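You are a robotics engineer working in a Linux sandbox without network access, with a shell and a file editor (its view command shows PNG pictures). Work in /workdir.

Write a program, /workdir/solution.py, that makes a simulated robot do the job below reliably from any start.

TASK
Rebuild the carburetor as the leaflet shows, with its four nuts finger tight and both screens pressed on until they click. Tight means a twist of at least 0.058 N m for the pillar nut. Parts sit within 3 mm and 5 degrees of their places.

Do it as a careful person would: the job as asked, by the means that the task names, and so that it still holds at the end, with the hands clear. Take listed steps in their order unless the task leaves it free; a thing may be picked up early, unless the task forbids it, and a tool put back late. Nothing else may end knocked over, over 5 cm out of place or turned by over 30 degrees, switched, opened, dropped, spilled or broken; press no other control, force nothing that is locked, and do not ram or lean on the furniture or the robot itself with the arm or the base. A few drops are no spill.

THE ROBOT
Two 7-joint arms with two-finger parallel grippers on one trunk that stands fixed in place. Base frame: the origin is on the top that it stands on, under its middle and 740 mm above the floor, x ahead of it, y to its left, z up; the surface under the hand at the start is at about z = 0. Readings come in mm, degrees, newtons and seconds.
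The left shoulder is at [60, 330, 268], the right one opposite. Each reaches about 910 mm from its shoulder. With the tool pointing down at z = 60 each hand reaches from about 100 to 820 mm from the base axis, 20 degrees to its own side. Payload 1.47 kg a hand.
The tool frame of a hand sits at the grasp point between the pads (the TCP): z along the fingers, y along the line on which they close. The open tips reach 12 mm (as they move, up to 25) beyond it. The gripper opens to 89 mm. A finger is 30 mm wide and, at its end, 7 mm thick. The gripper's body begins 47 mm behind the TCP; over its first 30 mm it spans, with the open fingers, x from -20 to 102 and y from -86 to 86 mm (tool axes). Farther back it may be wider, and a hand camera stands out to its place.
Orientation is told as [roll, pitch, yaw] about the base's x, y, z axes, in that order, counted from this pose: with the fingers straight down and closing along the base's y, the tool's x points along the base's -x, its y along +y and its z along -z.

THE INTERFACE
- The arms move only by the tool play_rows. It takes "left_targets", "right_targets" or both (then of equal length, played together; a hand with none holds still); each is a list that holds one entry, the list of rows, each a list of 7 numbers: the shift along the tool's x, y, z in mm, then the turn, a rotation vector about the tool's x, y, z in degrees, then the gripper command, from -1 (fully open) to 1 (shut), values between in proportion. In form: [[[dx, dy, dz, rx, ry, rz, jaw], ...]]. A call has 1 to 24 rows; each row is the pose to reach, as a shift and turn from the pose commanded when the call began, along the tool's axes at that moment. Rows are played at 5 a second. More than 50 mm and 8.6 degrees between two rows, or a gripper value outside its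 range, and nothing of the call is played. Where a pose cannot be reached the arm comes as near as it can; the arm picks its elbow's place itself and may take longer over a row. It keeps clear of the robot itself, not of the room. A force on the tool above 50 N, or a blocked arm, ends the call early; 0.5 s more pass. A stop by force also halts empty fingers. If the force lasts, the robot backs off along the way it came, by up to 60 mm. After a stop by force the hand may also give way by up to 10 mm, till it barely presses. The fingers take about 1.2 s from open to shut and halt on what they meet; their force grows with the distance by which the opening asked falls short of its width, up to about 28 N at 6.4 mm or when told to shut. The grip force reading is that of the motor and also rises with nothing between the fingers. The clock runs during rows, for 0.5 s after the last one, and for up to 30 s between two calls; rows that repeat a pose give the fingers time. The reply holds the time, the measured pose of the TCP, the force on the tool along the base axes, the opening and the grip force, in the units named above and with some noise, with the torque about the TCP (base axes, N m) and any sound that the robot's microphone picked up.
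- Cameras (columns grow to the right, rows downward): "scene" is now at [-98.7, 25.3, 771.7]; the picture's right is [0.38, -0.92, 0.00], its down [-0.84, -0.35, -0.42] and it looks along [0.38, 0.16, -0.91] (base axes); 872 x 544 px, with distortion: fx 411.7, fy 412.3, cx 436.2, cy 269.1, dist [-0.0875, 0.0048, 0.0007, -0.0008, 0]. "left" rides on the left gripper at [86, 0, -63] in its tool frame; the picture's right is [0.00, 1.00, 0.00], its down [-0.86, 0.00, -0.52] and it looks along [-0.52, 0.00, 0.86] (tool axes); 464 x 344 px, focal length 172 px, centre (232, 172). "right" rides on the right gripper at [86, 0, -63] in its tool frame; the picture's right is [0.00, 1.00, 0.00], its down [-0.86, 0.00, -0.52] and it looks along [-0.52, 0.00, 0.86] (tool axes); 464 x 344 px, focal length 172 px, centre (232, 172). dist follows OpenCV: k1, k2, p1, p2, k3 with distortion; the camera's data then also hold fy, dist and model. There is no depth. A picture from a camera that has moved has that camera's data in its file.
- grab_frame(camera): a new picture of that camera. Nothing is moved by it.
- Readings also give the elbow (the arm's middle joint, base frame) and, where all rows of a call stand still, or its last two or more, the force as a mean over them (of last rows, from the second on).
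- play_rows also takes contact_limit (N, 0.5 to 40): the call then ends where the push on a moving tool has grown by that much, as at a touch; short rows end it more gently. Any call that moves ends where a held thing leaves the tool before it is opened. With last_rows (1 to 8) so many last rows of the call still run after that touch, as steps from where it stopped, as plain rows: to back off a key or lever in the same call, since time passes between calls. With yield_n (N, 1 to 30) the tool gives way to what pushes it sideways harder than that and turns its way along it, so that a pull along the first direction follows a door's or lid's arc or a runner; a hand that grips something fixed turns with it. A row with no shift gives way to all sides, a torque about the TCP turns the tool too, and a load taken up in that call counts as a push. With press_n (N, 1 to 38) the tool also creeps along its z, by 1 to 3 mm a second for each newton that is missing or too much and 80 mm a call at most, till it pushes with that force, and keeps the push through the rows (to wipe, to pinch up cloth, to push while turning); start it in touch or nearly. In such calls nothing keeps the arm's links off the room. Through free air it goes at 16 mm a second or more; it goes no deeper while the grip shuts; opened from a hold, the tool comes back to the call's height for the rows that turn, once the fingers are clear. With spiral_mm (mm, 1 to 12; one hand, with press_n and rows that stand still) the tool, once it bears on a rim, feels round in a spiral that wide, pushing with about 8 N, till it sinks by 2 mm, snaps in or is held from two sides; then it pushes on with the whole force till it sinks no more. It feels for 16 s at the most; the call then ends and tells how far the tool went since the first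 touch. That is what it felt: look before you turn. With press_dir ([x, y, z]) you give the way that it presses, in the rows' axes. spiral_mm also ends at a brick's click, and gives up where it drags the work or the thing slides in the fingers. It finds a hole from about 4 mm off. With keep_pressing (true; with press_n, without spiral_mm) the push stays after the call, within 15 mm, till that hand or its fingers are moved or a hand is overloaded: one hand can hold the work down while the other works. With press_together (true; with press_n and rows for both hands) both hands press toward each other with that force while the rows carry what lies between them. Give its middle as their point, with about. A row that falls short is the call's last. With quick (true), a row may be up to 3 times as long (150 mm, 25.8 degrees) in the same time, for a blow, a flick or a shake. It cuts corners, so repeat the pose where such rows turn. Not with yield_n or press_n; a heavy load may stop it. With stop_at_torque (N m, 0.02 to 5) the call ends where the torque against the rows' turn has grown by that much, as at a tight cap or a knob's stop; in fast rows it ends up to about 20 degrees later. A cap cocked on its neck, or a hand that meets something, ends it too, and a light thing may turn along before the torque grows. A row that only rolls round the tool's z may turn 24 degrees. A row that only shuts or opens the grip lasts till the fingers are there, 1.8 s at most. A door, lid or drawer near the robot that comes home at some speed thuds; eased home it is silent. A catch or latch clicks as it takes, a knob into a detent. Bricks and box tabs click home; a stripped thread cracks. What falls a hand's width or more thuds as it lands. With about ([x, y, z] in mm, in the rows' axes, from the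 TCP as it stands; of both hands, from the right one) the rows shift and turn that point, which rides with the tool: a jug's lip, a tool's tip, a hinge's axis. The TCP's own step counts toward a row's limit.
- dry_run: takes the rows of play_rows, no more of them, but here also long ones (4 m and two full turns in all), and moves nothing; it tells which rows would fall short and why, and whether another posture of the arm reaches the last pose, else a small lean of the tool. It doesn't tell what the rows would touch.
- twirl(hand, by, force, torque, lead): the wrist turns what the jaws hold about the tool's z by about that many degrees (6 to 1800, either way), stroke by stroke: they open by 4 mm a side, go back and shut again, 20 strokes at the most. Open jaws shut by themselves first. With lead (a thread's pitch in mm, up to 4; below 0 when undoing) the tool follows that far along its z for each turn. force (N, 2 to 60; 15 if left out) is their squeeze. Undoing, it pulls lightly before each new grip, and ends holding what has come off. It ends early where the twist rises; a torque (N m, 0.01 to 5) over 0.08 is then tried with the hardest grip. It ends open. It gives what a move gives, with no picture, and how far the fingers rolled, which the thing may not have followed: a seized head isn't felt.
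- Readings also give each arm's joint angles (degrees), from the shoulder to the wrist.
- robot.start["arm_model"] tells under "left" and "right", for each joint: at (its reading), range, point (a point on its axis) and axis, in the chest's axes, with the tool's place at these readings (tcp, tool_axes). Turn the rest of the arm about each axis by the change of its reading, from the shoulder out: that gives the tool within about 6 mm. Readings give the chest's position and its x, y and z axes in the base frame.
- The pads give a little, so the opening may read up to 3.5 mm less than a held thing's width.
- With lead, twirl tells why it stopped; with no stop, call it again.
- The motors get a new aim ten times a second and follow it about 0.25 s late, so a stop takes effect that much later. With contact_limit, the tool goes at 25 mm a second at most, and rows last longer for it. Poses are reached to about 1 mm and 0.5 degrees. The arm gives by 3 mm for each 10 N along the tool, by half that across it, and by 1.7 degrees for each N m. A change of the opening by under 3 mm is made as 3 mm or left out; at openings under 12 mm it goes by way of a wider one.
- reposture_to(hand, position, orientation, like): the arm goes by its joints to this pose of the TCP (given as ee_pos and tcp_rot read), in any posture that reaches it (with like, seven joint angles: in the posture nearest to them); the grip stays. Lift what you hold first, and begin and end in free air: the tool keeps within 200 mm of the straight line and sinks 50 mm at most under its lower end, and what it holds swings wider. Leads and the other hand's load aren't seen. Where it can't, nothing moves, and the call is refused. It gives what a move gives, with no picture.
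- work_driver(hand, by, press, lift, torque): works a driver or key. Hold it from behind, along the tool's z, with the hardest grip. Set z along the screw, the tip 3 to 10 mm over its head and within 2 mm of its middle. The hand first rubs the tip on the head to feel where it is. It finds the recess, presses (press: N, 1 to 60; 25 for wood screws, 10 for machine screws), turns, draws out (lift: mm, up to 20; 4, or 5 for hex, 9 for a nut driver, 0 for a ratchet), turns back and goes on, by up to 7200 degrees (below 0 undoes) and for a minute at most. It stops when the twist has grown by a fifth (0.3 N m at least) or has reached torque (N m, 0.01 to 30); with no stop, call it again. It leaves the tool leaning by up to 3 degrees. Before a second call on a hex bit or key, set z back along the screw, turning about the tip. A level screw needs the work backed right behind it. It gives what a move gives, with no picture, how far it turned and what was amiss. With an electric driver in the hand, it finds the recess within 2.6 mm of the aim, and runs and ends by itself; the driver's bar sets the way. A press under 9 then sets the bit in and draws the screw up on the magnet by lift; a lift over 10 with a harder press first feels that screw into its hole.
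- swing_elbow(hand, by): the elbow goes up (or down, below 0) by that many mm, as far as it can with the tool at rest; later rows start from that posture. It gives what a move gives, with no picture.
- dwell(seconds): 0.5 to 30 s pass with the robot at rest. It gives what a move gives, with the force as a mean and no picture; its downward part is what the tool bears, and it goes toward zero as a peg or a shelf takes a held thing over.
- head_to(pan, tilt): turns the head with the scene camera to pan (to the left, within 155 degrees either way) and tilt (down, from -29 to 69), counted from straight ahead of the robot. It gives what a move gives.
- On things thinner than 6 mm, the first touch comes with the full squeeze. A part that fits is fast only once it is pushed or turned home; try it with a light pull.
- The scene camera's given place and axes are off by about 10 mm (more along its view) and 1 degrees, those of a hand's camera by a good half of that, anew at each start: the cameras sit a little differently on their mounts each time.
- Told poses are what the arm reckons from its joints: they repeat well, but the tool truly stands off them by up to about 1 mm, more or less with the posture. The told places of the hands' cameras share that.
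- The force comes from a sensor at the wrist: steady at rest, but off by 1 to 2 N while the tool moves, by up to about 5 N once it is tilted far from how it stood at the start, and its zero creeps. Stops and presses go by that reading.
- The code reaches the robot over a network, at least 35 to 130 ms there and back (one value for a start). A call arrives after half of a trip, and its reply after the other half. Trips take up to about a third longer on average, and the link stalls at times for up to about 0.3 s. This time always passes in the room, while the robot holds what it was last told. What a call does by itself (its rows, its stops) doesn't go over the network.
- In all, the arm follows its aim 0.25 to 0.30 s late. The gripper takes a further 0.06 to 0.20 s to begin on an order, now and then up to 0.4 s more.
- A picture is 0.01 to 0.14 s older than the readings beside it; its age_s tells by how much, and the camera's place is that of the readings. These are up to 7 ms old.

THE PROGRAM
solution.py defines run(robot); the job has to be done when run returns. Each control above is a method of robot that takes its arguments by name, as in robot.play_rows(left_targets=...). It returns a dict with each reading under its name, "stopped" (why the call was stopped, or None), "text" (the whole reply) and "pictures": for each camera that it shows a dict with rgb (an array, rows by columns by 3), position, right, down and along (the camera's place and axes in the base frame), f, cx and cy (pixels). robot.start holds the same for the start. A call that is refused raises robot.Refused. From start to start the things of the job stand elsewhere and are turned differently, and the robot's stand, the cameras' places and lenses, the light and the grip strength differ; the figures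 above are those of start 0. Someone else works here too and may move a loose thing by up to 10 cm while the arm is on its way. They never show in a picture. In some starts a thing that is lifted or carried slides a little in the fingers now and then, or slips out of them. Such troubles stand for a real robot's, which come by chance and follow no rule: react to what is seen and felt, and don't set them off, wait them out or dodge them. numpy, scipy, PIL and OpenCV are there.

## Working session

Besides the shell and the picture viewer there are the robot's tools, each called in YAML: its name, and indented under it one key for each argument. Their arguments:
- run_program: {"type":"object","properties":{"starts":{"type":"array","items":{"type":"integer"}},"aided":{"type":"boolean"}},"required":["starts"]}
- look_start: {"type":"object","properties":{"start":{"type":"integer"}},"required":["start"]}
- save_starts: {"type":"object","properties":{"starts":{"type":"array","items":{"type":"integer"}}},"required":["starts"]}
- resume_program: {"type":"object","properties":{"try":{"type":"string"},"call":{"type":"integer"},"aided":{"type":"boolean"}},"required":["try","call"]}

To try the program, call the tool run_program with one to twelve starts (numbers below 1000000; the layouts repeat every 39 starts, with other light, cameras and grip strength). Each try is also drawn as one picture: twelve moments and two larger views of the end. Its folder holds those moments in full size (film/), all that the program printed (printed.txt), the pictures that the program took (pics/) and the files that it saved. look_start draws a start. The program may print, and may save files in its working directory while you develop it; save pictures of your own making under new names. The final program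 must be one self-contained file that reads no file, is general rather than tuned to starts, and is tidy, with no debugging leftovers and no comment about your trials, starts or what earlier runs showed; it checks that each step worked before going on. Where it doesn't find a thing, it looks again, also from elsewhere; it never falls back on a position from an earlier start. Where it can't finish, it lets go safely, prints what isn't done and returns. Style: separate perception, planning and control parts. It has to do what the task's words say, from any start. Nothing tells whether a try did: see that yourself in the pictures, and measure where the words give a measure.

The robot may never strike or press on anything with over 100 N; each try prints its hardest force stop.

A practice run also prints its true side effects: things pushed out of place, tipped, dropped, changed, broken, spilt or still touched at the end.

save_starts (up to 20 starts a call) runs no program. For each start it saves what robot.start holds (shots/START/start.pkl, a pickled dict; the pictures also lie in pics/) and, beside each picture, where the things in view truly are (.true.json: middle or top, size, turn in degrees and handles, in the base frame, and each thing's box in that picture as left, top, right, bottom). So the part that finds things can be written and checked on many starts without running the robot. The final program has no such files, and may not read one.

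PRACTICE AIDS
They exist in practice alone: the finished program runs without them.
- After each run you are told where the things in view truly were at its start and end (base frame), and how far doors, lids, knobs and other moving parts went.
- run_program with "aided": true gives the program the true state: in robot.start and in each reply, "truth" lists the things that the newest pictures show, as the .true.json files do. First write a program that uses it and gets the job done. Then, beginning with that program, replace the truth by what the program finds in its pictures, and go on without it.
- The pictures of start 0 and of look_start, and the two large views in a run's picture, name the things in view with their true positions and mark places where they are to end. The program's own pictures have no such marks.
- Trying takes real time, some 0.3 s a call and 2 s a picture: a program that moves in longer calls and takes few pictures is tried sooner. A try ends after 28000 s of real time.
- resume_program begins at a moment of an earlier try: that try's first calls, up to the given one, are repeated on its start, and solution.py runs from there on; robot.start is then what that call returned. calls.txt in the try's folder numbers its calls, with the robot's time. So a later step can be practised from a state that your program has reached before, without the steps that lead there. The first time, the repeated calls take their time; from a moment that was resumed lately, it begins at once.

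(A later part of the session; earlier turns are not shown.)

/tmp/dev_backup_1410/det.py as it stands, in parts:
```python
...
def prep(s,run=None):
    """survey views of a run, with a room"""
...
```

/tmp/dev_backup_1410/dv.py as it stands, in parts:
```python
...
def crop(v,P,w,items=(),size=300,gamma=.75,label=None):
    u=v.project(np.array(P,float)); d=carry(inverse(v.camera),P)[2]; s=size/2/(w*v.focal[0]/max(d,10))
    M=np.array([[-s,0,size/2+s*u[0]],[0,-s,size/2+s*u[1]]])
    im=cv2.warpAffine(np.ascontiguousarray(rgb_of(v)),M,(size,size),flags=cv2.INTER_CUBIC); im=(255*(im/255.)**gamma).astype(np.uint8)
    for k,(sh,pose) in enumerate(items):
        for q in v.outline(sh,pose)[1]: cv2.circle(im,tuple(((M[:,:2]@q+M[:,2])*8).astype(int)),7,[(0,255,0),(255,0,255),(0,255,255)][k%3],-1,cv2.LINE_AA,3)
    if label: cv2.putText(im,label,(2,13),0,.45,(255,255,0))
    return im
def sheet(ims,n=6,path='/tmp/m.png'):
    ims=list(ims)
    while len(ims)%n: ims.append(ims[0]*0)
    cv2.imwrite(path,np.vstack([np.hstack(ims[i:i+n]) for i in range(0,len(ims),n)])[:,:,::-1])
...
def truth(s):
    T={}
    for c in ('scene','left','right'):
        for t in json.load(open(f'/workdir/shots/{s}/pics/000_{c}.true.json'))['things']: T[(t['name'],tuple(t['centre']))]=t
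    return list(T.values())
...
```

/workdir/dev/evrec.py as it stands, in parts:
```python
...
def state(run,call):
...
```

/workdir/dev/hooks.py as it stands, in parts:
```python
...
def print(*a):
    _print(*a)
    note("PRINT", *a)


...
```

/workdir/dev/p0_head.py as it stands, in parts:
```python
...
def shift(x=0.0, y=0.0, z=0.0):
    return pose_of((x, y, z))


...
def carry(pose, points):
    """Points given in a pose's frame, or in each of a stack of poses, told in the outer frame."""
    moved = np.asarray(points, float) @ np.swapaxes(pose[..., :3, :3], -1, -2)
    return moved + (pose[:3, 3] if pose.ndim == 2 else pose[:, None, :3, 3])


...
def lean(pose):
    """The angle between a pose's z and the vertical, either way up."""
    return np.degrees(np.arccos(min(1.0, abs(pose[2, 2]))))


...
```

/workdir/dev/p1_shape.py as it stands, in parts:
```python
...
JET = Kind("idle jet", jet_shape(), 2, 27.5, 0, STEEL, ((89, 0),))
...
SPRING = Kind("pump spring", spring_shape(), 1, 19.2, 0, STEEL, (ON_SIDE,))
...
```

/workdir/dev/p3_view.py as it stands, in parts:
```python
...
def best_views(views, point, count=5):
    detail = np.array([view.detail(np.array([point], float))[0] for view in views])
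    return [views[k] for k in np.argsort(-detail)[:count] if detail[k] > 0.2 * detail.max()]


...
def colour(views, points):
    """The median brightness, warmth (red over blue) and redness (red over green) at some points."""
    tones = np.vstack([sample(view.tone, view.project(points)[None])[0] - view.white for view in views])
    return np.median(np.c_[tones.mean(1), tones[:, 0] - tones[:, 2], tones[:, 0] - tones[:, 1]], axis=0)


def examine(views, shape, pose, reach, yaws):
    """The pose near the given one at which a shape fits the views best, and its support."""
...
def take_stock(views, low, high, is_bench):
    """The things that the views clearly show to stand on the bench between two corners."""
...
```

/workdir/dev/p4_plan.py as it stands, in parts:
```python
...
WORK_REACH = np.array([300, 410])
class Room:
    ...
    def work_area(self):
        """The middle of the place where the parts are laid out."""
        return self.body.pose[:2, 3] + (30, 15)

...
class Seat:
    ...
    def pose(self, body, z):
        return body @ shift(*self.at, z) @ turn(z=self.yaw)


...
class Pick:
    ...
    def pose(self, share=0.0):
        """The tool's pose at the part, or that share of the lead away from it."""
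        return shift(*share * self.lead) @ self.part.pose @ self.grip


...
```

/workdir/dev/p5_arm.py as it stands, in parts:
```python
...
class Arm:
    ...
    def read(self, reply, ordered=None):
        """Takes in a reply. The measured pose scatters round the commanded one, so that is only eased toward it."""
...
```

```bash
cd /workdir/dev; sed -n 400,720p p4_plan.py
```

```text
    @property
    def deepest(self):
        """The height down to which the hand feels its way."""
        return self.let_go - 2.5 * self.bottoms_out

    @property
    def deep_enough(self):
        return self.let_go + (3.5 if self.bottoms_out else 2)

    @property
    def approach(self):
        """The height from which the hand feels its way."""
        return max(self.enters + 4, self.deep_enough + 2)

    @property
    def past_rim(self):
        """The height down to which the hand goes very gently, since a touch on the rim may cock the part."""
        return max(self.enters - 4, self.deep_enough + 1)

    def pose(self, body, z):
        return body @ shift(*self.at, z) @ turn(z=self.yaw)


FEELING_PATTERN = [np.eye(4), *(turn(z=a) @ shift(r) @ turn(z=-a) for r, angles in (
    (1.2, (0, 180, 60, 240, 120, 300)), (2.3, range(15, 360, 36))) for a in angles)]
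BELL_TOP = COVER_THICK + 36
DOME_TOP = BELL_TOP + 17
NUT_HEIGHT = 49.0
FINGER_TIGHT = 0.1    # N m
STEPS = [[Seat(CHOKE, at, -51) for at in BARRELS],
         [Seat(BOOSTER, at, -25) for at in BARRELS],
         [Seat(EMULSION, at, -49) for at in MAIN_WELLS],
         [Seat(JET, at, -29) for at in IDLE_WELLS],
         [Seat(FLOAT, CHAMBER, -35, yaw=90)],
         [Seat(SPRING, PUMP_WELL, -44)],
         [Seat(PLUNGER, PUMP_WELL, -24)],
         [Seat(COVER, (0, 0), 0, STUD_TOP, STUD_TOP + 14)],
         [Seat(TRUMPET, at, COVER_THICK, STUD_TOP, 33) for at in BARRELS],
         [Seat(NUT, at, COVER_THICK + FLANGE_THICK, STUD_TOP, 40, proud=5) for at in STUDS],
         [Seat(SCREEN, at, BELL_TOP - 8, BELL_TOP, 66, proud=1) for at in BARRELS]]


@dataclass(frozen=True, eq=False)
class Pick:
    """One way to take hold of a part."""
    cost: float
    chain: Chain
    part: Thing
    hold: Hold
    grip: np.ndarray      # the tool's pose in the part's frame
    posture: np.ndarray
    lead: np.ndarray      # the straight step by which the hand comes and goes

    def pose(self, share=0.0):
        """The tool's pose at the part, or that share of the lead away from it."""
        return shift(*share * self.lead) @ self.part.pose @ self.grip


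@dataclass(frozen=True, eq=False)
class Transfer:
    """One way to take a part from where it is to a goal."""
    cost: float
    pick: Pick
    goal: np.ndarray      # the part's pose at the end
    posture: np.ndarray

    @property
    def end(self):
        return self.goal @ self.pick.grip


class Push(Transfer):
    """A transfer in which the part slides over the bench in front of the fingertips."""


def grips_from_above(hold):
    """For each turn of the hand, a stack of poses of the tool in a part's frame, and their costs."""
    return [(hand_at(hold.along, 0, hold.tips + tip_reach(hold.width), yaw)[None], np.zeros(1)) for yaw in hold.yaws]


def slanted_grips(hold, yaws, slants, rests):
    """Grips that lean round the closing axis and keep the fingertips off the bench in each resting pose."""
    line = np.arange(hold.zone[0], hold.zone[1] + 0.1, 0.5)
    across, up = (grid.ravel() for grid in np.meshgrid(np.arange(-20, 20.1, 1), np.arange(-8, hold.zone[1] + 14, 1)))
    patch, grips = np.round(across / 5) + 100 * np.round(up / 5), []
    for yaw in yaws:
        for slant in slants:
            axes = hand_at(hold.along, 0, 0, yaw) @ turn(y=slant)
            tips = carry(shift(hold.along) @ turn(z=yaw), np.c_[across, 0 * up, up])
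            corners = tips + np.array([-15.5, 15.5])[:, None, None] * axes[:3, 0]
            clear = (corners[..., 2].min(0) > hold.floor + 1.5) | (hold.floor == 0)
            for rest in rests:
                clear &= (carry(rest, corners)[..., 2].min(0) > min(1.4, hold.width / 11)) & ((rest @ axes)[2, 2] < -0.3)
            on_pad = (np.c_[0 * line + hold.along, 0 * line, line] - tips[:, None]) @ axes[:3, :3]
            bears = (np.abs(on_pad[..., 0]) < 14) & (on_pad[..., 2] < -1) & (on_pad[..., 2] > -24)
            length = bears.sum(1) / 2
            margin = np.minimum(15 - np.abs(on_pad[..., 0]), -on_pad[..., 2]).max(1)
            cost = 2 * strain(length, min(10, np.ptp(line)), 1.5) + 2 * strain(margin, 7, 1.2) + abs(slant) / 40
            cost = np.where(clear, cost + 0.5 - up / 100 + np.abs(across) / 100, np.inf)
            order = np.argsort(cost)[:np.isfinite(cost).sum()]
            best = order[np.unique(patch[order], return_index=True)[1]]
            if len(best):
                poses = np.array([pose_of(tip, axes[:3, :3]) for tip in tips[best]])
                grips.append((poses @ shift(z=-tip_reach(hold.width)), cost[best]))
    return grips


def plan_lead(room, chain, part, hold, grasp):
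    """The cost of the best straight step that frees the hand and the part for rising, and that step."""
    skin, load = hand_skin(hold.open_gap), carry(inverse(grasp) @ part.pose, part.shape.core)
    racks = [thing for thing in room.things if thing is not part and not has_room(part, [thing])]
    tips = carry(grasp, [(x, 0, tip_reach(hold.width)) for x in (-15.5, 15.5)])
    leads = []
    for slope in (0, 0.5, 1) if lean(grasp) > 10 and not racks else (0,):
        way = unit((1 - slope) * UP - slope * grasp[:3, 2])
        lead = way * (max((carry(grasp, load) @ way).max() - (tips @ way).min(), 0) + 16)
        steps = [*np.outer((0, 0.33, 0.67), lead), *(lead + np.outer((0, 30, 60, 100), UP))]
        poses = np.array([shift(*step) @ grasp for step in steps])
        cost = room.hand_cost(chain, poses, skin, leave_out=[part]).max() + room.best_posture(chain, poses[4])[1] / 2
        cost += room.part_cost(poses[1:], load, [part, *racks]).max()
        leads.append((cost + slope / 4, lead))
    return min(leads, key=lambda lead: lead[0])


def plan_picks(room, chain, part, hold, grips, most):
    """The best ways in which an arm can take hold of a part, one at most for each turn of the hand."""
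    skin, options, picks = hand_skin(hold.open_gap), [], []
    for poses, costs in grips:
        posture, strained = room.best_posture(chain, part.pose @ poses[costs.argmin()])
        if strained < np.inf:
            total = costs + strained + room.hand_cost(chain, part.pose @ poses, skin[::5], leave_out=[part])
            options += [(total[k], costs[k], poses[k]) for k in np.argsort(total)[:2] if total[k] < np.inf]
    for _, cost, grip in sorted(options, key=lambda option: option[0])[:6 * most]:
        if len(picks) < most and all(effort(grip, pick.grip, np.inf, 1) > 1 for pick in picks):
            posture, strained = room.best_posture(chain, part.pose @ grip)
            tight, lead = plan_lead(room, chain, part, hold, part.pose @ grip)
            if strained + tight < np.inf:
                picks.append(Pick(cost + strained + tight, chain, part, hold, grip, posture, lead))
    return picks


def plan_transfers(room, chains, part, hold, grips, goals, most=24):
    """The ways to take a part to one of some poses. chains gives a cost for the use of each arm."""
    skin, known, found = hand_skin(hold.open_gap), {}, []

    def reach(chain, pose):
        key = chain, (pose.round(2) + 0.0).tobytes()
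        if key not in known:
            posture, cost = room.best_posture(chain, pose)
            corridor = np.array([pose, raised(pose, 20), raised(pose, 40)])
            if cost < np.inf:
                cost += room.hand_cost(chain, corridor, skin, leave_out=[part]).max()
            if cost < np.inf:
                cost += room.best_posture(chain, corridor[-1])[1] / 2
            known[key] = posture, cost
        return known[key]

    for chain, extra in chains.items():
        for pick in plan_picks(room, chain, part, hold, grips, most):
            for goal, goal_cost in goals:
                posture, cost = reach(chain, goal @ pick.grip)
                if cost < np.inf:
                    cost += extra + pick.cost + goal_cost + abs(posture[6] - pick.posture[6]) / 240
                    found.append(Transfer(cost, pick, goal, posture))
    return found


def plan_stand_off(room, chain, hover, kind):
    """The pose from which a hand sees both the part that it holds and the body. The cover would hide the body."""
    for by in (95, 70, 45) if kind is COVER else ():
        pose = hover @ shift(-by)
        if room.best_posture(chain, pose)[1] + room.hand_cost(chain, pose[None], hand_skin(HOLDS[kind].width), 30, 15)[0] < 5:
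            return pose
    return hover


def free_spots(room, part, near, count=4):
    """Open places on the bench, each with a cost, where a part can be put down and taken again from above."""
    cells = room.bench_cells(room.body.pose[:2, 3] + (0, 20), np.array([210, 380])) * [1, 1, 0] + [0, 0, 5]
    others = [room.body, room.pole, room.leaflet, room.bench, *(thing for thing in room.things if thing is not part)]
    free = np.min([thing.distance(cells) - 45 * (thing.kind is None) for thing in others], axis=0) - part.shape.radius
    radii = np.array([np.linalg.norm(cells[:, :2] - chain.shoulder[:2], axis=1) for chain in room.columns])
    cost = 4 * strain(free, 45, 4) + 3 * strain(radii.min(0), 290, 230) + 3 * strain(-radii.min(0), -560, -660)
    cost += np.linalg.norm(cells[:, :2] - near, axis=1) / 200
    spots = []
    while len(spots) < count and cost.min() < np.inf:
        k = cost.argmin()
        spots.append((shift(*cells[k, :2]), cost[k]))
        cost[np.linalg.norm(cells - cells[k], axis=1) < 90] = np.inf
    return spots


def open_goals(room, part, rest, near=None):
    """Poses, each with a cost, in which a part can be put down to rest like that."""
    spots = free_spots(room, part, part.pose[:2, 3] if near is None else near)
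    return [(spot @ turn(z=yaw) @ rest, cost) for spot, cost in spots for yaw in range(0, 360, 45)]


def sidelong_grips(part, spare, step):
    """For an upright part: its holds, each with grips from all round, and the pose in which it is put down."""
    options = []
    for hold in (replace(holds[part.kind], spare=spare) for holds in (HOLDS, OTHER_HOLDS) if part.kind in holds):
        yaws = [yaw + more for yaw in hold.yaws for more in range(0, 15, step) if not more or (yaw + 15) % 360 in hold.yaws]
        options.append((hold, slanted_grips(hold, yaws, np.arange(-70, 71, 14 if step > 7 else 7), [np.eye(4)])))
    return options, shift(-hold.along)


def crosswise(lying):
    """The two turns of the hand, in a lying part's frame, in which the fingers close level with the bench."""
    across = lying[:3, :3].T @ np.cross(UP, lying[:3, 2])
    return np.degrees(np.arctan2(across[1], across[0])) + np.array([90, -90])


def righting_grips(part, spare, step):
    """The same for standing up a part that lies on its side, or for laying down one that stands on its head."""
    hold, now = replace({**HOLDS, **OTHER_HOLDS}[part.kind], spare=spare), part.shape.grounded(part.pose)
    rest = np.eye(4) if part.on_side else part.shape.resting(*part.kind.falls[0])
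    slants = np.outer((1, -1), np.arange(27, 72, 0.6 * step) + 90 * (not part.on_side)).ravel()
    return [(hold, slanted_grips(hold, crosswise(now if part.on_side else rest), slants, [now, rest]))], rest


def plan_relayings(room, chains, part):
    """The ways to lay a fallen part on an open spot, pointing so that it is easy to stand up there."""
    (hold, grips), = righting_grips(part, 7, 15)[0]
    if not grips:
        return []
    skin, now, goals = hand_skin(hold.open_gap)[::5], part.shape.grounded(part.pose), []
    poses, costs = (np.array(column) for column in zip(*((poses[costs.argmin()], costs.min()) for poses, costs in grips)))
    for goal, cost in open_goals(room, part, shift(*-part.middle[:2]) @ now):
        ease = min(np.min(costs + room.hand_cost(chain, goal @ poses, skin, leave_out=[part])
                          + [room.best_posture(chain, grasp)[1] for grasp in goal @ poses]) for chain in chains)
        if ease < costs.min() + 3:
            goals.append((goal, cost + ease + 3))
    return plan_transfers(room, chains, part, hold, slanted_grips(hold, crosswise(now), range(-160, 161, 10), [now]), goals, 6)


PUSHING_RUN = 5.0


def pushing_grips(part, hold, bearing):
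    """Poses of the tool, in a part's frame, from which the fingers can push or draw it toward a bearing, and their costs."""
    skin = hand_skin(hold.width)
    asides, slants = (grid.ravel() for grid in np.meshgrid((0, 15, -15, 180, 165, 195), np.arange(-70, 71, 7)))
    ways = about_z(np.radians(bearing + wrap(asides, 180)))[:, :, 0]
    poses = np.array([hand_at(*part.middle - way * (part.shape.span + 40), bearing + aside) @ turn(y=slant)
                      for way, aside, slant in zip(ways, asides, slants)]) @ shift(z=-tip_reach(hold.width))
    poses[:, 2, 3] += hold.tips - carry(poses, skin)[..., 2].min(1)
    for _ in range(8):
        fingers = carry(poses, skin[skin[:, 2] > -15])
        gaps = part.distance(fingers)
        poses[:, :3, 3] += ways * (gaps.min(1, keepdims=True) - PUSHING_RUN)
    touching = fingers[np.arange(len(poses)), gaps.argmin(1)]
    downward = part.distance(touching + UP) - part.distance(touching)
    meets = np.min([part.distance(fingers + run * ways[:, None]).min(1) for run in PUSHING_RUN + np.arange(1, 6)], axis=0) < 0
    good = meets & (part.distance(carry(poses, skin)).min(1) > PUSHING_RUN - 1)
    toppling = np.maximum(touching[:, 2] / part.shape.bounds.half[:2].min() - 1, 0)
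    costs = np.abs(wrap(asides, 180)) / 15 + np.abs(slants) / 70 + 8 * downward ** 2 + 5 * toppling
    return inverse(part.pose) @ poses[good], costs[good]


def plan_pushes(room, chains, part):
    """The ways to push a part that no hand can get round to where there is more room."""
    def openness(step):
        blocks = [thing for thing in room.things if thing.kind not in PARTS]
        walls = [room.body, room.leaflet, room.pole, *room.columns.values(), *blocks]
        return np.sort([wall.distance(part.middle + step) for wall in walls])[:2] @ (1.3, 1)

    hold = Hold(20 * (part.kind in LARGE_KINDS), (0, 0), 2.0, spare=0)
    skin, found = hand_skin(hold.width), []
    for bearing in range(0, 360, 10):
        steps = np.outer((10, 20, 28, 36, 44, 54, 66, 80), turn(z=bearing)[:3, 0])
        goals = np.array([shift(*step) @ part.pose for step in steps])
        slides = room.part_cost(raised(goals, 1), part.shape.core, [part])
        gains = np.array([openness(step - PUSHING_RUN * unit(step)) - openness(0) for step in steps])
        losses = np.where((gains > 2) & (np.arange(len(steps)) > 1), -12 * np.tanh(gains / 18), np.inf)
        grips, costs = pushing_grips(part, hold, bearing)
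        if (np.maximum.accumulate(slides) + losses).min() == np.inf or not len(grips):
            continue
        for chain, extra in chains.items():
            def worth(grips, skin):
                tight = np.array([room.hand_cost(chain, goal @ grips, skin, leave_out=[part]) for goal in goals])
                return np.maximum.accumulate(tight / 3 + slides[:, None]) + losses[:, None]

            rough = worth(grips, skin[::5]).min(0) + costs
            options = [(grips[[k]], costs[[k]]) for k in np.argsort(rough)[:8] if rough[k] < np.inf]
            for pick in plan_picks(room, chain, part, hold, options, 3):
                exact = worth(pick.grip[None], skin)[:, 0]
                posture, cost = room.best_posture(chain, goals[exact.argmin()] @ pick.grip)
                if cost + exact.min() < np.inf:
                    found.append(Push(extra + pick.cost + cost + exact.min(), pick, goals[exact.argmin()], posture))
    return found


def plan_detours(room, chains, part):
    """The ways to take a part to an open spot. Where room is short, narrower grips are tried, and then pushes."""
    found = []
    for spare, step in ((13, 15), (7, 5)):
        if all(transfer.pick.cost > 6 for transfer in found):
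            options, rest = (sidelong_grips if part.upright else righting_grips)(part, spare, step)
            goals = open_goals(room, part, rest)
            found += [transfer for hold, grips in options for transfer in plan_transfers(room, chains, part, hold, grips, goals, 6)]
    if part.on_side and all(transfer.pick.cost > 6 for transfer in found):
        found += plan_relayings(room, chains, part)
    if all(transfer.pick.cost > 8 for transfer in found):
        found += plan_pushes(room, {chain: cost + 10 for chain, cost in chains.items()}, part)
    return found
```

```bash
cd /workdir; head -40 runs/036_start4/notes.txt; cat dev/evdet.py; cat dev/det.py | head -60; cat dev/evrec.py
```

```text
[11 23s] calibrated left 5 0.94 [305.96  25.64] 0.22 9
[41 69s] calibrated right 5 0.95 [305.53  25.18] -0.08 12
[65 102s] found 21
[65 102s]   suspects pump spring [(0.36, array([ 514., -247.,    0.])), (0.31, array([ 280., -131.,    0.])), (0.3, array([335., 432.,   0.])), (0.28, array([ 504., -280.,    0.]))]
[65 102s]   suspects pump spring [(0.41, array([245., 177.,   6.])), (0.39, array([244., 155.,   6.])), (0.27, array([308., 224.,   6.])), (0.26, array([246., 225.,   6.]))]
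[65 102s]   suspects pump spring [(0.22, array([449., -40.,  21.])), (0.18, array([ 477., -205.,   21.]))]
[65 102s]   suspects pump spring [(0.41, array([433., 222.,  15.])), (0.36, array([487., 234.,  15.])), (0.31, array([427., 284.,  15.])), (0.31, array([439., 235.,  15.]))]
[71 147s]   recognise pump spring [245.2  176.88   5.95] 2 [(0.17, 0), (0.34, 90), (0.26, 81), (0.34, 90), (0.26, 85)]
[75 154s]   recognise pump spring [432.73 222.4   15.  ] 2 [(0.1, 0), (0.41, 90), (0.34, 83), (0.39, 90), (0.33, 67)]
[79 160s]   recognise pump spring [244.39 155.14   5.95] 2 [(0.01, 0), (0.53, 90), (0.48, 61), (0.49, 90), (0.48, 59)]
[79 160s] FOUND pump spring [249.92 156.11  12.54] 90 0.53
[80 160s] PLAN emulsion tube [459. -55.] left 8.47 0.0 lean 0 0 lead [ 0.  0. 30.] gap 23.0 to [323.  36.  88.] [ 64. -28.  -2. 168.  -2.  40. 108.]
[82 167s]  seen [-0.12  1.36  0.  ] 0.0 0.67
[85 172s]  gripped 10.0 28.2 [ 0.1 -0.7  0.6] [ 0.26 -0.06 -0.41]
[89 178s]   in hand 0.68 -0.0 0.68
[89 178s]  held [-0.42 -0.06 -0.03] 10.0
[89 178s]  site [0.49 0.63 0.06] 0.95
[92 185s]  lowered False [0. 0.] [-0.35 -0.07 -3.49] [ 0.3  0.  -0.1]
[93 189s]  lowered False [0. 0.] [ -0.35  -0.17 -30.99] [0.5 0.1 0. ]
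[95 191s]  sunk? 4.8
[97 193s] DONE emulsion tube
[99 199s] PLAN idle jet [ 436. -313.] right 7.31 0.04 lean 0 0 lead [ 0.  0. 27.] gap 21.0 to [292.  36. 104.] [ 14. -25. -66. 109. -23.  82. -60.]
[101 204s]  seen [ 0.32 -0.89  0.39] 0.0 0.52
[104 208s]  gripped 8.0 27.8 [ 0.3 -0.9  0.5] [-0.26 -0.38 -0.22]
[106 212s] INJECTED bench idle jet [ 418.7 -153.5   98.7]
[107 214s] PRINT Setback: the idle jet was dropped for practice.
[107 214s] SETBACK [ 419.  -153.4   98.1] 0.0
[115 228s]   suspects idle jet [(0.59, array([311., -96.,   0.])), (0.46, array([ 433., -186.,    0.])), (0.34, array([ 280., -135.,    0.])), (0.25, array([ 540., -183.,    0.]))]
[115 228s]   suspects idle jet [(0.21, array([ 457., -135.,   21.])), (0.19, array([ 462., -175.,   21.])), (0.18, array([ 458., -155.,   21.])), (0.18, array([452., -95.,  21.]))]
[119 238s]   recognise idle jet [310.81 -95.86   0.  ] 2 [(0.76, 0), (0.07, 89), (0.1, 89)]
[119 238s] FOUND idle jet [310.16 -96.12  14.2 ] 0 0.76
[120 238s] PLAN idle jet [310. -96.] right 11.69 5.7 lean 0 0 lead [ 0.  0. 27.] gap 21.0 to [292.  36. 104.] [ 72. -32. -35. 168. -28.  42.  17.]
[123 246s]  seen [ 0.31 -0.37  0.  ] 0.0 0.49
[126 251s]  gripped 8.0 27.9 [ 0.7 -0.6  0.4] [0.32 0.1  0.18]
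[130 259s]   in hand 0.87 -0.0 0.87
[130 259s]  held [-0.59  0.05 -0.06] 8.0
[130 259s]  site [-0.08 -0.18 -0.06] 0.92
[133 265s]  lowered False [0. 0.] [ 0.47 -0.04 -3.47] [ 0.6 -0.9  0.5]
[134 267s]  lowered False [0. 0.] [  0.54  -0.34 -14.67] [ 0.5 -0.6  0.5]
[136 269s]  sunk? 4.0
exec(open('det.py').read())
def note(*a): pass
for s in (eval(sys.argv[1]) if len(sys.argv)>1 else RUNS):
    room,C,V=prep(s); t0=time.time(); m=room.work_area(); b=room.body.pose
    F=take_stock(V,m-WORK_REACH-30,m+WORK_REACH+30,room.is_bench)
    bad=[]
    for t in truth(s):
        k=NAME.get(t['name'].replace('trumpet','air trumpet') if t['name']=='trumpet' else t['name']); 
        if k is None: continue
        d=[np.linalg.norm(carry(f.pose,(20*(k is COVER),0,0))[:2]-t['centre'][:2]) for f in F if f.kind is k]
        if min(d,default=99)>2.5: bad.append((k.name,t['centre'][:2],round(float(min(d,default=99)),1)))
    miss={k.name:k.count-sum(f.kind is k for f in F) for k in LARGE_KINDS+SMALL_KINDS if sum(f.kind is k for f in F)<k.count}
    print(s,f'{time.time()-t0:.0f}s','BAD',bad,'MISS',miss,'leaflet',(inverse(b)@room.leaflet.pose)[:3,3],round(heading(room.leaflet.pose),1),flush=True)
    pickle.dump((b,[(f.kind.name,f.pose) for f in F],room.leaflet.pose),open(f'/workdir/dev/stock/{s}.pkl','wb'))
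exec(open('dv.py').read())
import time
NAME={'choke tube':CHOKE,'booster venturi':BOOSTER,'emulsion tube':EMULSION,'idle jet':JET,'fuel float':FLOAT,'pump spring':SPRING,'pump plunger':PLUNGER,'carburetor cover':COVER,'air trumpet':TRUMPET,'pillar nut':NUT,'gauze screen':SCREEN}
K={k.name:k for k in LARGE_KINDS+SMALL_KINDS}
RUNS={s:f'009_start{s}' for s in (0,1,2,3,4,5,7,8,12,15,17,18)}; RUNS.update({s:f'008_start{s}' for s in (6,9,11)})
RUNS.update({s:f'021_start{s}' for s in (0,2,5,10,13,14,16,19)}); RUNS=dict(sorted(RUNS.items()))
def note(*a): print(*[np.round(x,2) if isinstance(x,(float,np.floating)) else x for x in a])
def new_room(s,b):
    st=pickle.load(open(f'/workdir/shots/{s%39}/start.pkl','rb'))
    C={h:Chain(st['arm_model'][h],np.array(st['chest position'])) for h in ('left','right')}
    return Room(list(C.values()),b),C
def prep(s,run=None):
    """survey views of a run, with a room"""
    run=run or RUNS[s]
    L,V=load(run); b=L['body']; room,C=new_room(s,b)
    if os.path.exists(f'/workdir/runs/{run}/notes.txt'):
        n=[int(l[1:].split()[0]) for l in open(f'/workdir/runs/{run}/notes.txt') if '] found ' in l]
        if n: V=[v for v in V if v.call<=n[0]]
    for v in V: v.screens+=room.screens()
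    for side in ('left','right'):
        vs=[v for v in V if v.side==side]
        if vs:
            w=deck_white(vs[:4],b)
            for v in vs: v.white=w
    room.leaflet=Thing(LEAFLET,find_leaflet(V,b))
    return room,C,V
exec(open('dv.py').read())
import re,functools
def note(*a): pass
@functools.lru_cache(None)
def LOGOF(run): return pickle.load(open(f'/workdir/runs/{run}/log.pkl','rb'))
def mkview(L,e):
    p=dict(e['picture']); p['rgb']=cv2.imdecode(p['rgb'],1)
    v=View(p,e['tool']@L['mounts'][e['side']],e['tool'],e['gap']); v.rgb=p['rgb']; v.e=e; v.side=e['side']; v.call=e['call']; v.white=L['whites'][e['side']]
    return v
def views(run,lo,hi):
    L=LOGOF(run); return [mkview(L,e) for e in L['views'] if lo<=e['call']<=hi]
def recs(kind,runs):
    """all close looks for a kind: run, call, at, n views, best score"""
    out=[]
    for run in runs:
        for l in open(f'/workdir/runs/{run}/notes.txt'):
            m=re.match(r'\[(\d+) \d+s\]\s+recognise '+kind+r' \[\s*([-\d.]+)\s+([-\d.]+)\s*\] (\d+) (.*)',l)
            if m:
                sc=[float(x) for x in re.findall(r'float64\(([-\d.]+)\)',m[5])]
                out.append((run,int(m[1]),(float(m[2]),float(m[3])),int(m[4]),max(sc,default=0)))
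    return out
def close_of(rec):
    run,call,at,n,_=rec; L=LOGOF(run)
    return [mkview(L,e) for e in [e for e in L['views'] if e['call']<=call][-n:]]
R35=[f'035_start{s}' for s in (2,7,12,6,19,5,16,11)]
def state(run,call):
    kinds={k.name:k for k in LARGE_KINDS+SMALL_KINDS}
    class U(pickle.Unpickler):
        def persistent_load(self,i):
            return {"kind":lambda n:kinds[n],"shape":lambda n:kinds[n].shape,"robot":lambda n:None,"seat":lambda n:[s for st in STEPS for s in st][n],"class":lambda n:globals()[n]}[i[0]](i[1])
    c=max(int(p[p.rindex('_')+1:-4]) for p in glob.glob(f'/workdir/runs/{run}/state_*.pkl') if int(p[p.rindex('_')+1:-4])<=call)
    f=U(open(f'/workdir/runs/{run}/state_{c}.pkl','rb')).load()
    old=f.room; room=Room([a.chain for a in f.crew.arms],old.body.pose); room.leaflet=Thing(LEAFLET,old.leaflet.pose)
    room.things=[Thing(t.kind.shape if t.upright else t.kind.shape.fallen,t.pose,t.kind) for t in old.things]
    f.room=f.crew.room=room
    return f
```

```bash
cd /workdir; for r in runs/033_start* runs/035_start* runs/036_start*; do echo $r $(grep -m1 " found " $r/notes.txt) $(awk '/PLAN/{exit} /suspects/{n++} END{print n+0}' $r/notes.txt); done; cat dev/x4.py; ls runs | tail -40
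```

```text
runs/033_start12 [68 117s] found 21 1
runs/033_start14 [69 129s] found 22 0
runs/033_start15 [54 85s] found 22 0
runs/033_start17 [54 87s] found 22 0
runs/033_start19 [65 111s] found 22 0
runs/033_start2 [63 107s] found 22 0
runs/033_start3 [63 105s] found 22 0
runs/033_start4 [61 101s] found 22 0
runs/033_start6 [51 78s] found 22 0
runs/033_start7 [61 110s] found 21 1
runs/033_start8 [65 110s] found 22 0
runs/033_start9 [65 109s] found 22 0
runs/035_start11 [57 96s] found 22 0
runs/035_start12 [68 118s] found 22 0
runs/035_start16 [51 83s] found 22 0
runs/035_start19 [65 111s] found 22 0
runs/035_start2 [63 108s] found 22 0
runs/035_start5 [65 110s] found 21 1
runs/035_start6 [51 79s] found 22 0
runs/035_start7 [61 112s] found 21 1
runs/036_start12 [68 117s] found 22 0
runs/036_start19 [68 127s] found 22 0
runs/036_start2 [66 119s] found 22 0
runs/036_start4 [65 102s] found 21 4
runs/036_start7 [61 110s] found 21 4
runs/036_start9 [65 108s] found 22 0


# experiment: only some steps, each part dropped once on its way (sometimes over the deck)
_rng = np.random.default_rng()
_to_drop = {}
_play = Arm.play


def _dropping_play(self, poses, **options):
    if self.load and self.load.part.kind.name in _to_drop and len(poses) > 9 and not options:
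        room, kind = LOG["crew"].room, self.load.part.kind
        off = [room.body.distance(p[:3, 3] * [1, 1, 0] + [0, 0, 110]) for p in poses]
        if _to_drop[kind.name] == "deck":
            ks = [k for k in range(3, len(poses)) if max(off[k - 2:k + 1]) < 0][:1]
        else:
            ks = [k for k in range(3, len(poses)) if min(off[k - 2:k + 1]) > 35 + self.load.part.shape.radius and poses[k][2, 3] < 200]
        if ks:
            k = int(_rng.choice(ks))
            mode = _to_drop.pop(kind.name)
            rows = self.rows(poses[:k + 1] + [poses[k]] * (2 * (mode == "deck")) if k < 21 else poses[:k + 1])
            for row in rows[self.side + "_targets"][0][-3 + (mode == "deck"):]:
                row[6] = float(1 - 2 * min((self.load.width + 8) / FULL_GAP, 1))
            self.read(self.robot.play_rows(**rows), poses[k])
            load, self.load = self.load, None
            note("INJECTED", mode, load.part.kind.name, self.pose[:3, 3])
            self.send([self.commanded] * 3)
            raise Lost(load.part, (self.pose @ load.pose)[:3, 3], "was dropped for practice")
    return _play(self, poses, **options)


Arm.play = _dropping_play
_set_gap = Arm.set_gap


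def _watched_set_gap(self, gap):
    _set_gap(self, gap)
    if lean(self.pose) > 20:
        self.look()


Arm.set_gap = _watched_set_gap


def run(robot):
    crew = Crew(robot)
    crew.survey()
    fitter = Fitter(crew)
    for seat, mode in ((STEPS[2][0], "deck" if _rng.random() < 0.5 else "bench"), (STEPS[3][0], "bench"), (STEPS[3][1], "bench"), (STEPS[7][0], None), (STEPS[8][0], "deck" if _rng.random() < 0.4 else "bench")):
        note("checkpoint", fitter)
        _to_drop.clear()
        if mode:
            _to_drop[seat.kind.name] = mode
        try:
            fitter.fit(seat)
            note("DONE", seat.kind.name)
        except Setback as setback:
            print("FAILED", seat.kind.name, setback)
            fitter.last_seen.clear()
            if crew.working.load:
                break
022_start16
022_start18
022_start5
023_start16
024_start0
025_start16
026_start16
027_start16
028_start16
029_start16
030_start16
031_start16
032_start16
033_start12
033_start14
033_start15
033_start17
033_start19
033_start2
033_start3
033_start4
033_start6
033_start7
033_start8
033_start9
034_start16
035_start11
035_start12
035_start16
035_start19
035_start2
035_start5
035_start6
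035_start7
036_start12
036_start19
036_start2
036_start4
036_start7
036_start9
```

```bash
cd /workdir/dev; cat > /tmp/a.py <<'E'
exec(open('evrec.py').read())
f=state('036_start4',80)
for t in f.room.things: print(t.kind.name,t.pose[:3,3].round(1),round(lean(t.pose)))
for t in truth(4): print(t['name'],t['centre'])
E
python3 - < /tmp/a.py; cat dv.py; grep -n "recognise\|suspects\|FOUND" ../runs/036_start7/notes.txt | head -8;  grep -n "recognise\|suspects\|FOUND" ../runs/033_start7/notes.txt ../runs/033_start12/notes.txt ../runs/035_start5/notes.txt| head -20
```

```text
cover [316.7 224.3  -0.1] 0
jet block [ 467.3 -123.1   -0.3] 0
nut block [466.3 260.1  -0.5] 0
trumpet [384.5 423.3  -1.3] 0
trumpet [573.  331.3  -2. ] 0
screen [491.  129.5  -0.1] 0
screen [ 375.9 -140.2   -1. ] 0
float [ 322.6 -247.5   -0.3] 0
booster venturi [ 506.2 -261.7   -0.7] 0
booster venturi [111.4  35.9  -0.7] 0
choke tube [183.3 100.2  -1.3] 0
choke tube [ 210.7 -162.4   -0.9] 0
emulsion tube [ 464.7 -100.3    3.2] 0
emulsion tube [459.1 -54.6   3.6] 0
pump plunger [ 479.6 -334.    -0.3] 0
idle jet [ 436.3 -313.    -0.4] 0
idle jet [ 423.4 -385.3   -0. ] 0
pillar nut [184.1 362.3  -0.5] 0
pillar nut [425.7  52.6  -0.1] 0
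pillar nut [235.6 334.6  -0.5] 0
pillar nut [177.  293.1  -0.7] 0
pump spring [240.1 155.9  12.5] 90
choke tube [182.0, 100.0, 13.0]
choke tube [210.0, -162.0, 13.0]
booster venturi [111.0, 36.0, 12.0]
booster venturi [506.0, -262.0, 12.0]
emulsion tube [458.0, -54.0, 28.0]
emulsion tube [464.0, -100.0, 28.0]
idle jet [310.0, -96.0, 14.0]
idle jet [436.0, -313.0, 14.0]
fuel float [322.0, -248.0, 17.0]
pump spring [277.0, -132.0, 10.0]
pump plunger [479.0, -334.0, 18.0]
carburetor cover [295.0, 224.0, 17.0]
air trumpet [572.0, 331.0, 18.0]
air trumpet [385.0, 422.0, 18.0]
pillar nut [184.0, 362.0, 25.0]
pillar nut [176.0, 293.0, 25.0]
import sys,pickle,glob,json,os
os.environ.setdefault('OMP_NUM_THREADS','1')
for f in sorted(glob.glob('/workdir/dev/p[0-9]*.py')): exec(compile(open(f).read(),f,'exec'))
np.set_printoptions(precision=2,suppress=True,linewidth=170)
def told(c): return pose_of(c['position'],np.array([c['right'],c['down'],c['along']]).T)
M0={'right':[-3.75,-7.6,9.5,.48,.08,-.26],'left':[1.76,-3.57,.67,-.17,-.7,-.07]}
def oldview(l):
    tag,h,(p,R),c=l[:4]; Rt=told(c)[:3,:3]@CAMERA_MOUNT[:3,:3].T; tool=pose_of(p,Rt); m=M0[h]
    v=View(c,tool@shift(*m[:3])@CAMERA_MOUNT@turn(*m[3:]),tool,88.8); v.rgb=c['rgb']; return v
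def rgb_of(v): return np.clip(np.exp(v.tone)-TONE_FLOOR,0,255).astype(np.uint8) if not hasattr(v,'rgb') else v.rgb
def crop(v,P,w,items=(),size=300,gamma=.75,label=None):
    u=v.project(np.array(P,float)); d=carry(inverse(v.camera),P)[2]; s=size/2/(w*v.focal[0]/max(d,10))
    M=np.array([[-s,0,size/2+s*u[0]],[0,-s,size/2+s*u[1]]])
    im=cv2.warpAffine(np.ascontiguousarray(rgb_of(v)),M,(size,size),flags=cv2.INTER_CUBIC); im=(255*(im/255.)**gamma).astype(np.uint8)
    for k,(sh,pose) in enumerate(items):
        for q in v.outline(sh,pose)[1]: cv2.circle(im,tuple(((M[:,:2]@q+M[:,2])*8).astype(int)),7,[(0,255,0),(255,0,255),(0,255,255)][k%3],-1,cv2.LINE_AA,3)
    if label: cv2.putText(im,label,(2,13),0,.45,(255,255,0))
    return im
def sheet(ims,n=6,path='/tmp/m.png'):
    ims=list(ims)
    while len(ims)%n: ims.append(ims[0]*0)
    cv2.imwrite(path,np.vstack([np.hstack(ims[i:i+n]) for i in range(0,len(ims),n)])[:,:,::-1])
def load(run):
    L=pickle.load(open(glob.glob(f'/workdir/runs/{run}/log.pkl')[-1],'rb')); V=[]
    for e in L['views']:
        p=dict(e['picture']); p['rgb']=cv2.imdecode(p['rgb'],1)
        m=L['mounts'][e['side']] if 'mounts' in L else e['mount']
        v=View(p,e['tool']@m,e['tool'],e['gap']); v.rgb=p['rgb']; v.e=e; v.side=e['side']; v.call=e['call']; V.append(v)
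    return L,V
def truth(s):
    T={}
    for c in ('scene','left','right'):
        for t in json.load(open(f'/workdir/shots/{s}/pics/000_{c}.true.json'))['things']: T[(t['name'],tuple(t['centre']))]=t
    return list(T.values())
def best(V,P,n):
    sc=[]
    for v in V:
        c=carry(inverse(v.camera),P); sc.append(v.shows(np.array([P],float),25)[0]*(c[2]>10)*(v.camera[2,3]-P[2])/c[2]**3*((v.camera[2,3]-P[2])/np.linalg.norm(c))**2)
    return [V[i] for i in np.argsort(sc)[::-1][:n] if sc[i]>0]
4:[61 110s]   suspects pump spring [(0.42, array([ 316., -116.,    0.])), (0.39, array([ 500., -293.,    0.])), (0.38, array([ 424., -351.,    0.])), (0.22, array([415., 384.,   0.]))]
5:[61 110s]   suspects pump spring [(0.35, array([147., 155.,   6.])), (0.34, array([126., 158.,   6.])), (0.34, array([204., 158.,   6.])), (0.33, array([181., 167.,   6.]))]
6:[61 110s]   suspects pump spring [(0.32, array([ 407., -176.,   22.])), (0.3, array([ 407., -323.,   22.])), (0.2, array([ 412., -341.,   22.])), (0.18, array([ 420., -233.,   22.]))]
7:[61 110s]   suspects pump spring [(0.35, array([382., 172.,  15.])), (0.32, array([391., 187.,  15.])), (0.29, array([437., 236.,  15.])), (0.29, array([439., 187.,  15.]))]
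8:[69 160s]   recognise pump spring [ 315.72 -115.5     0.  ] 3 []
9:[76 178s]   recognise pump spring [ 500.11 -292.65    0.  ] 2 [(0.5, 0), (0.36, 90), (0.34, 90)]
10:[76 178s] FOUND pump spring [ 499.38 -292.63    9.88] 0 0.5
17:[111 244s]   suspects emulsion tube []
../runs/033_start7/notes.txt:4:[61 110s]   suspects pump spring [(np.float64(0.4), array([165., -45.])), (np.float64(0.38), array([ 500., -293.])), (np.float64(0.35), array([ 430., -351.])), (np.float64(0.29), array([ 516., -226.])), (np.float64(0.29), array([335., 380.]))]
../runs/033_start7/notes.txt:5:[68 156s]   recognise pump spring [165.33 -45.45] 2 [(np.float64(0.35), 0), (np.float64(0.46), 90), (np.float64(0.47), 90)]
../runs/033_start7/notes.txt:6:[68 156s] FOUND pump spring [164.73 -45.37   6.48] 90 0.47
../runs/033_start7/notes.txt:51:[161 345s]   suspects booster venturi [(np.float64(0.76), array([184., -29.])), (np.float64(0.23), array([ 138., -221.])), (np.float64(0.2), array([139., -53.]))]
../runs/033_start7/notes.txt:52:[169 368s]   recognise booster venturi [184.1  -28.55] 3 [(np.float64(0.83), 0), (np.float64(0.41), 90), (np.float64(0.37), 90), (np.float64(0.3), 90), (np.float64(0.26), 90), (np.float64(0.35), 90), (np.float64(0.26), 90)]
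../runs/033_start7/notes.txt:53:[169 368s] FOUND booster venturi [184.57 -27.86  12.11] 0 0.83
../runs/033_start7/notes.txt:104:[280 606s]   suspects idle jet [(np.float64(0.66), array([ 319., -209.])), (np.float64(0.29), array([ 322., -111.])), (np.float64(0.27), array([ 480., -289.])), (np.float64(0.25), array([ 386., -190.])), (np.float64(0.25), array([ 417., -166.]))]
../runs/033_start7/notes.txt:105:[284 613s]   recognise idle jet [ 318.89 -208.69] 2 [(np.float64(0.71), 0), (np.float64(0.16), 90), (np.float64(0.15), 90)]
../runs/033_start7/notes.txt:106:[284 613s] FOUND idle jet [ 319.15 -208.99   13.78] 0 0.71
../runs/033_start7/notes.txt:135:[351 755s]   suspects pump spring [(np.float64(0.38), array([153.,  72.])), (np.float64(0.33), array([194.,  60.])), (np.float64(0.32), array([197.,  38.])), (np.float64(0.27), array([67., 12.])), (np.float64(0.23), array([57., 44.]))]
../runs/033_start7/notes.txt:136:[355 761s]   recognise pump spring [153.19  72.  ] 2 [(np.float64(0.03), 0), (np.float64(0.11), 90), (np.float64(0.11), 90)]
../runs/033_start7/notes.txt:137:[359 770s]   recognise pump spring [193.64  59.66] 2 [(np.float64(0.07), 0), (np.float64(0.15), 90), (np.float64(0.15), 90)]
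../runs/033_start7/notes.txt:138:[363 775s]   recognise pump spring [197.22  37.52] 2 [(np.float64(0.05), 0), (np.float64(0.2), 90), (np.float64(0.12), 90)]
../runs/033_start7/notes.txt:139:[385 819s]   suspects pump spring [(np.float64(0.25), array([343., 152.])), (np.float64(0.23), array([ 56., 189.])), (np.float64(0.22), array([ 26., 193.])), (np.float64(0.21), array([ 39., 206.]))]
../runs/033_start7/notes.txt:140:[390 833s]   recognise pump spring [342.81 152.23] 2 []
../runs/033_start7/notes.txt:141:[397 847s]   recognise pump spring [ 56.01 189.37] 3 [(np.float64(0.14), 0)]
../runs/033_start7/notes.txt:142:[405 860s]   recognise pump spring [ 25.84 193.02] 4 [(np.float64(0.08), 0), (np.float64(0.16), 90), (np.float64(0.15), 90)]
../runs/033_start7/notes.txt:143:[450 923s]   suspects pump spring [(np.float64(0.43), array([ 500., -293.])), (np.float64(0.31), array([542., 245.])), (np.float64(0.27), array([511., 273.])), (np.float64(0.21), array([ 467., -393.]))]
../runs/033_start7/notes.txt:144:[454 937s]   recognise pump spring [ 500.08 -292.55] 2 [(np.float64(0.53), 0), (np.float64(0.34), 90), (np.float64(0.3), 90)]
../runs/033_start7/notes.txt:145:[454 937s] FOUND pump spring [ 499.39 -292.66    9.98] 0 0.53
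```

```bash
cd /workdir/dev; cat > /tmp/a.py <<'E'
exec(open('det.py').read())
def note(*a): pass
room,C,V=prep(4,'036_start4')
_choose=choose
def choose(fits,least,spacing):
    if spacing==14:
        for s,p,k in sorted(fits,key=lambda f:-f[0])[:22]: print(round(float(s),2),k.name,p[:3,3].round())
    return _choose(fits,least,spacing)
m=room.work_area()
F=take_stock(V,m-WORK_REACH-30,m+WORK_REACH+30,room.is_bench)
ims=[]
for P,k in (((423.4,-385.3,0),JET),((310,-96,0),JET),((277,-132,0),SPRING)):
    close=best_views(V,(*P[:2],25),6)
    pose,sc=examine(close,k.shape,shift(*P),6,(0,))
    print(P,sc,pose[:3,3],colour(close,carry(pose,k.shape.core)),len(close))
    row=[crop(v,np.array(P)+[0,0,14],40,[(k.shape,pose)],220) for v in close]
    ims+=row+[row[0]*0]*(6-len(row))
sheet(ims)
E
python3 - < /tmp/a.py
```

```text
0.48 emulsion tube [ 465. -100.    3.]
0.47 emulsion tube [459. -55.   4.]
-0.03 emulsion tube [ 472. -145.    4.]
-0.11 emulsion tube [ 474. -193.    4.]
0.75 pump plunger [ 480. -334.   -0.]
0.75 pump plunger [ 480. -334.   -0.]
0.71 pump plunger [ 479. -334.   -0.]
0.61 idle jet [ 436. -313.   -0.]
0.61 idle jet [ 436. -313.   -0.]
0.57 pillar nut [184. 362.  -0.]
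0.56 pillar nut [426.  53.  -0.]
0.56 pillar nut [426.  53.  -0.]
0.55 pillar nut [426.  53.   0.]
0.54 pillar nut [236. 334.  -0.]
0.51 pillar nut [236. 334.  -0.]
0.49 pillar nut [177. 293.  -1.]
0.43 idle jet [310. -96.  -1.]
0.34 pump spring [ 279. -131.    1.]
0.34 pump spring [426.  53.   0.]
0.34 pump spring [ 279. -131.    1.]
0.3 pump spring [426.  53.  -0.]
0.3 pump spring [425.  53.   0.]
0.3 pump spring [178. 294.   0.]
0.29 pump spring [184. 363.   0.]
0.29 idle jet [187. 361.  -0.]
0.27 idle jet [428.  55.   0.]
(423.4, -385.3, 0) 0.5569850482400704 [ 424.33 -385.99   -0.14] [-0.65  0.51  0.09] 1
(310, -96, 0) 0.427599660255075 [310.51 -95.75  -0.5 ] [-0.19  0.   -0.  ] 6
(277, -132, 0) 0.3429944560884927 [ 279.52 -131.37   -0.1 ] [-0.3  -0.01 -0.  ] 6
```

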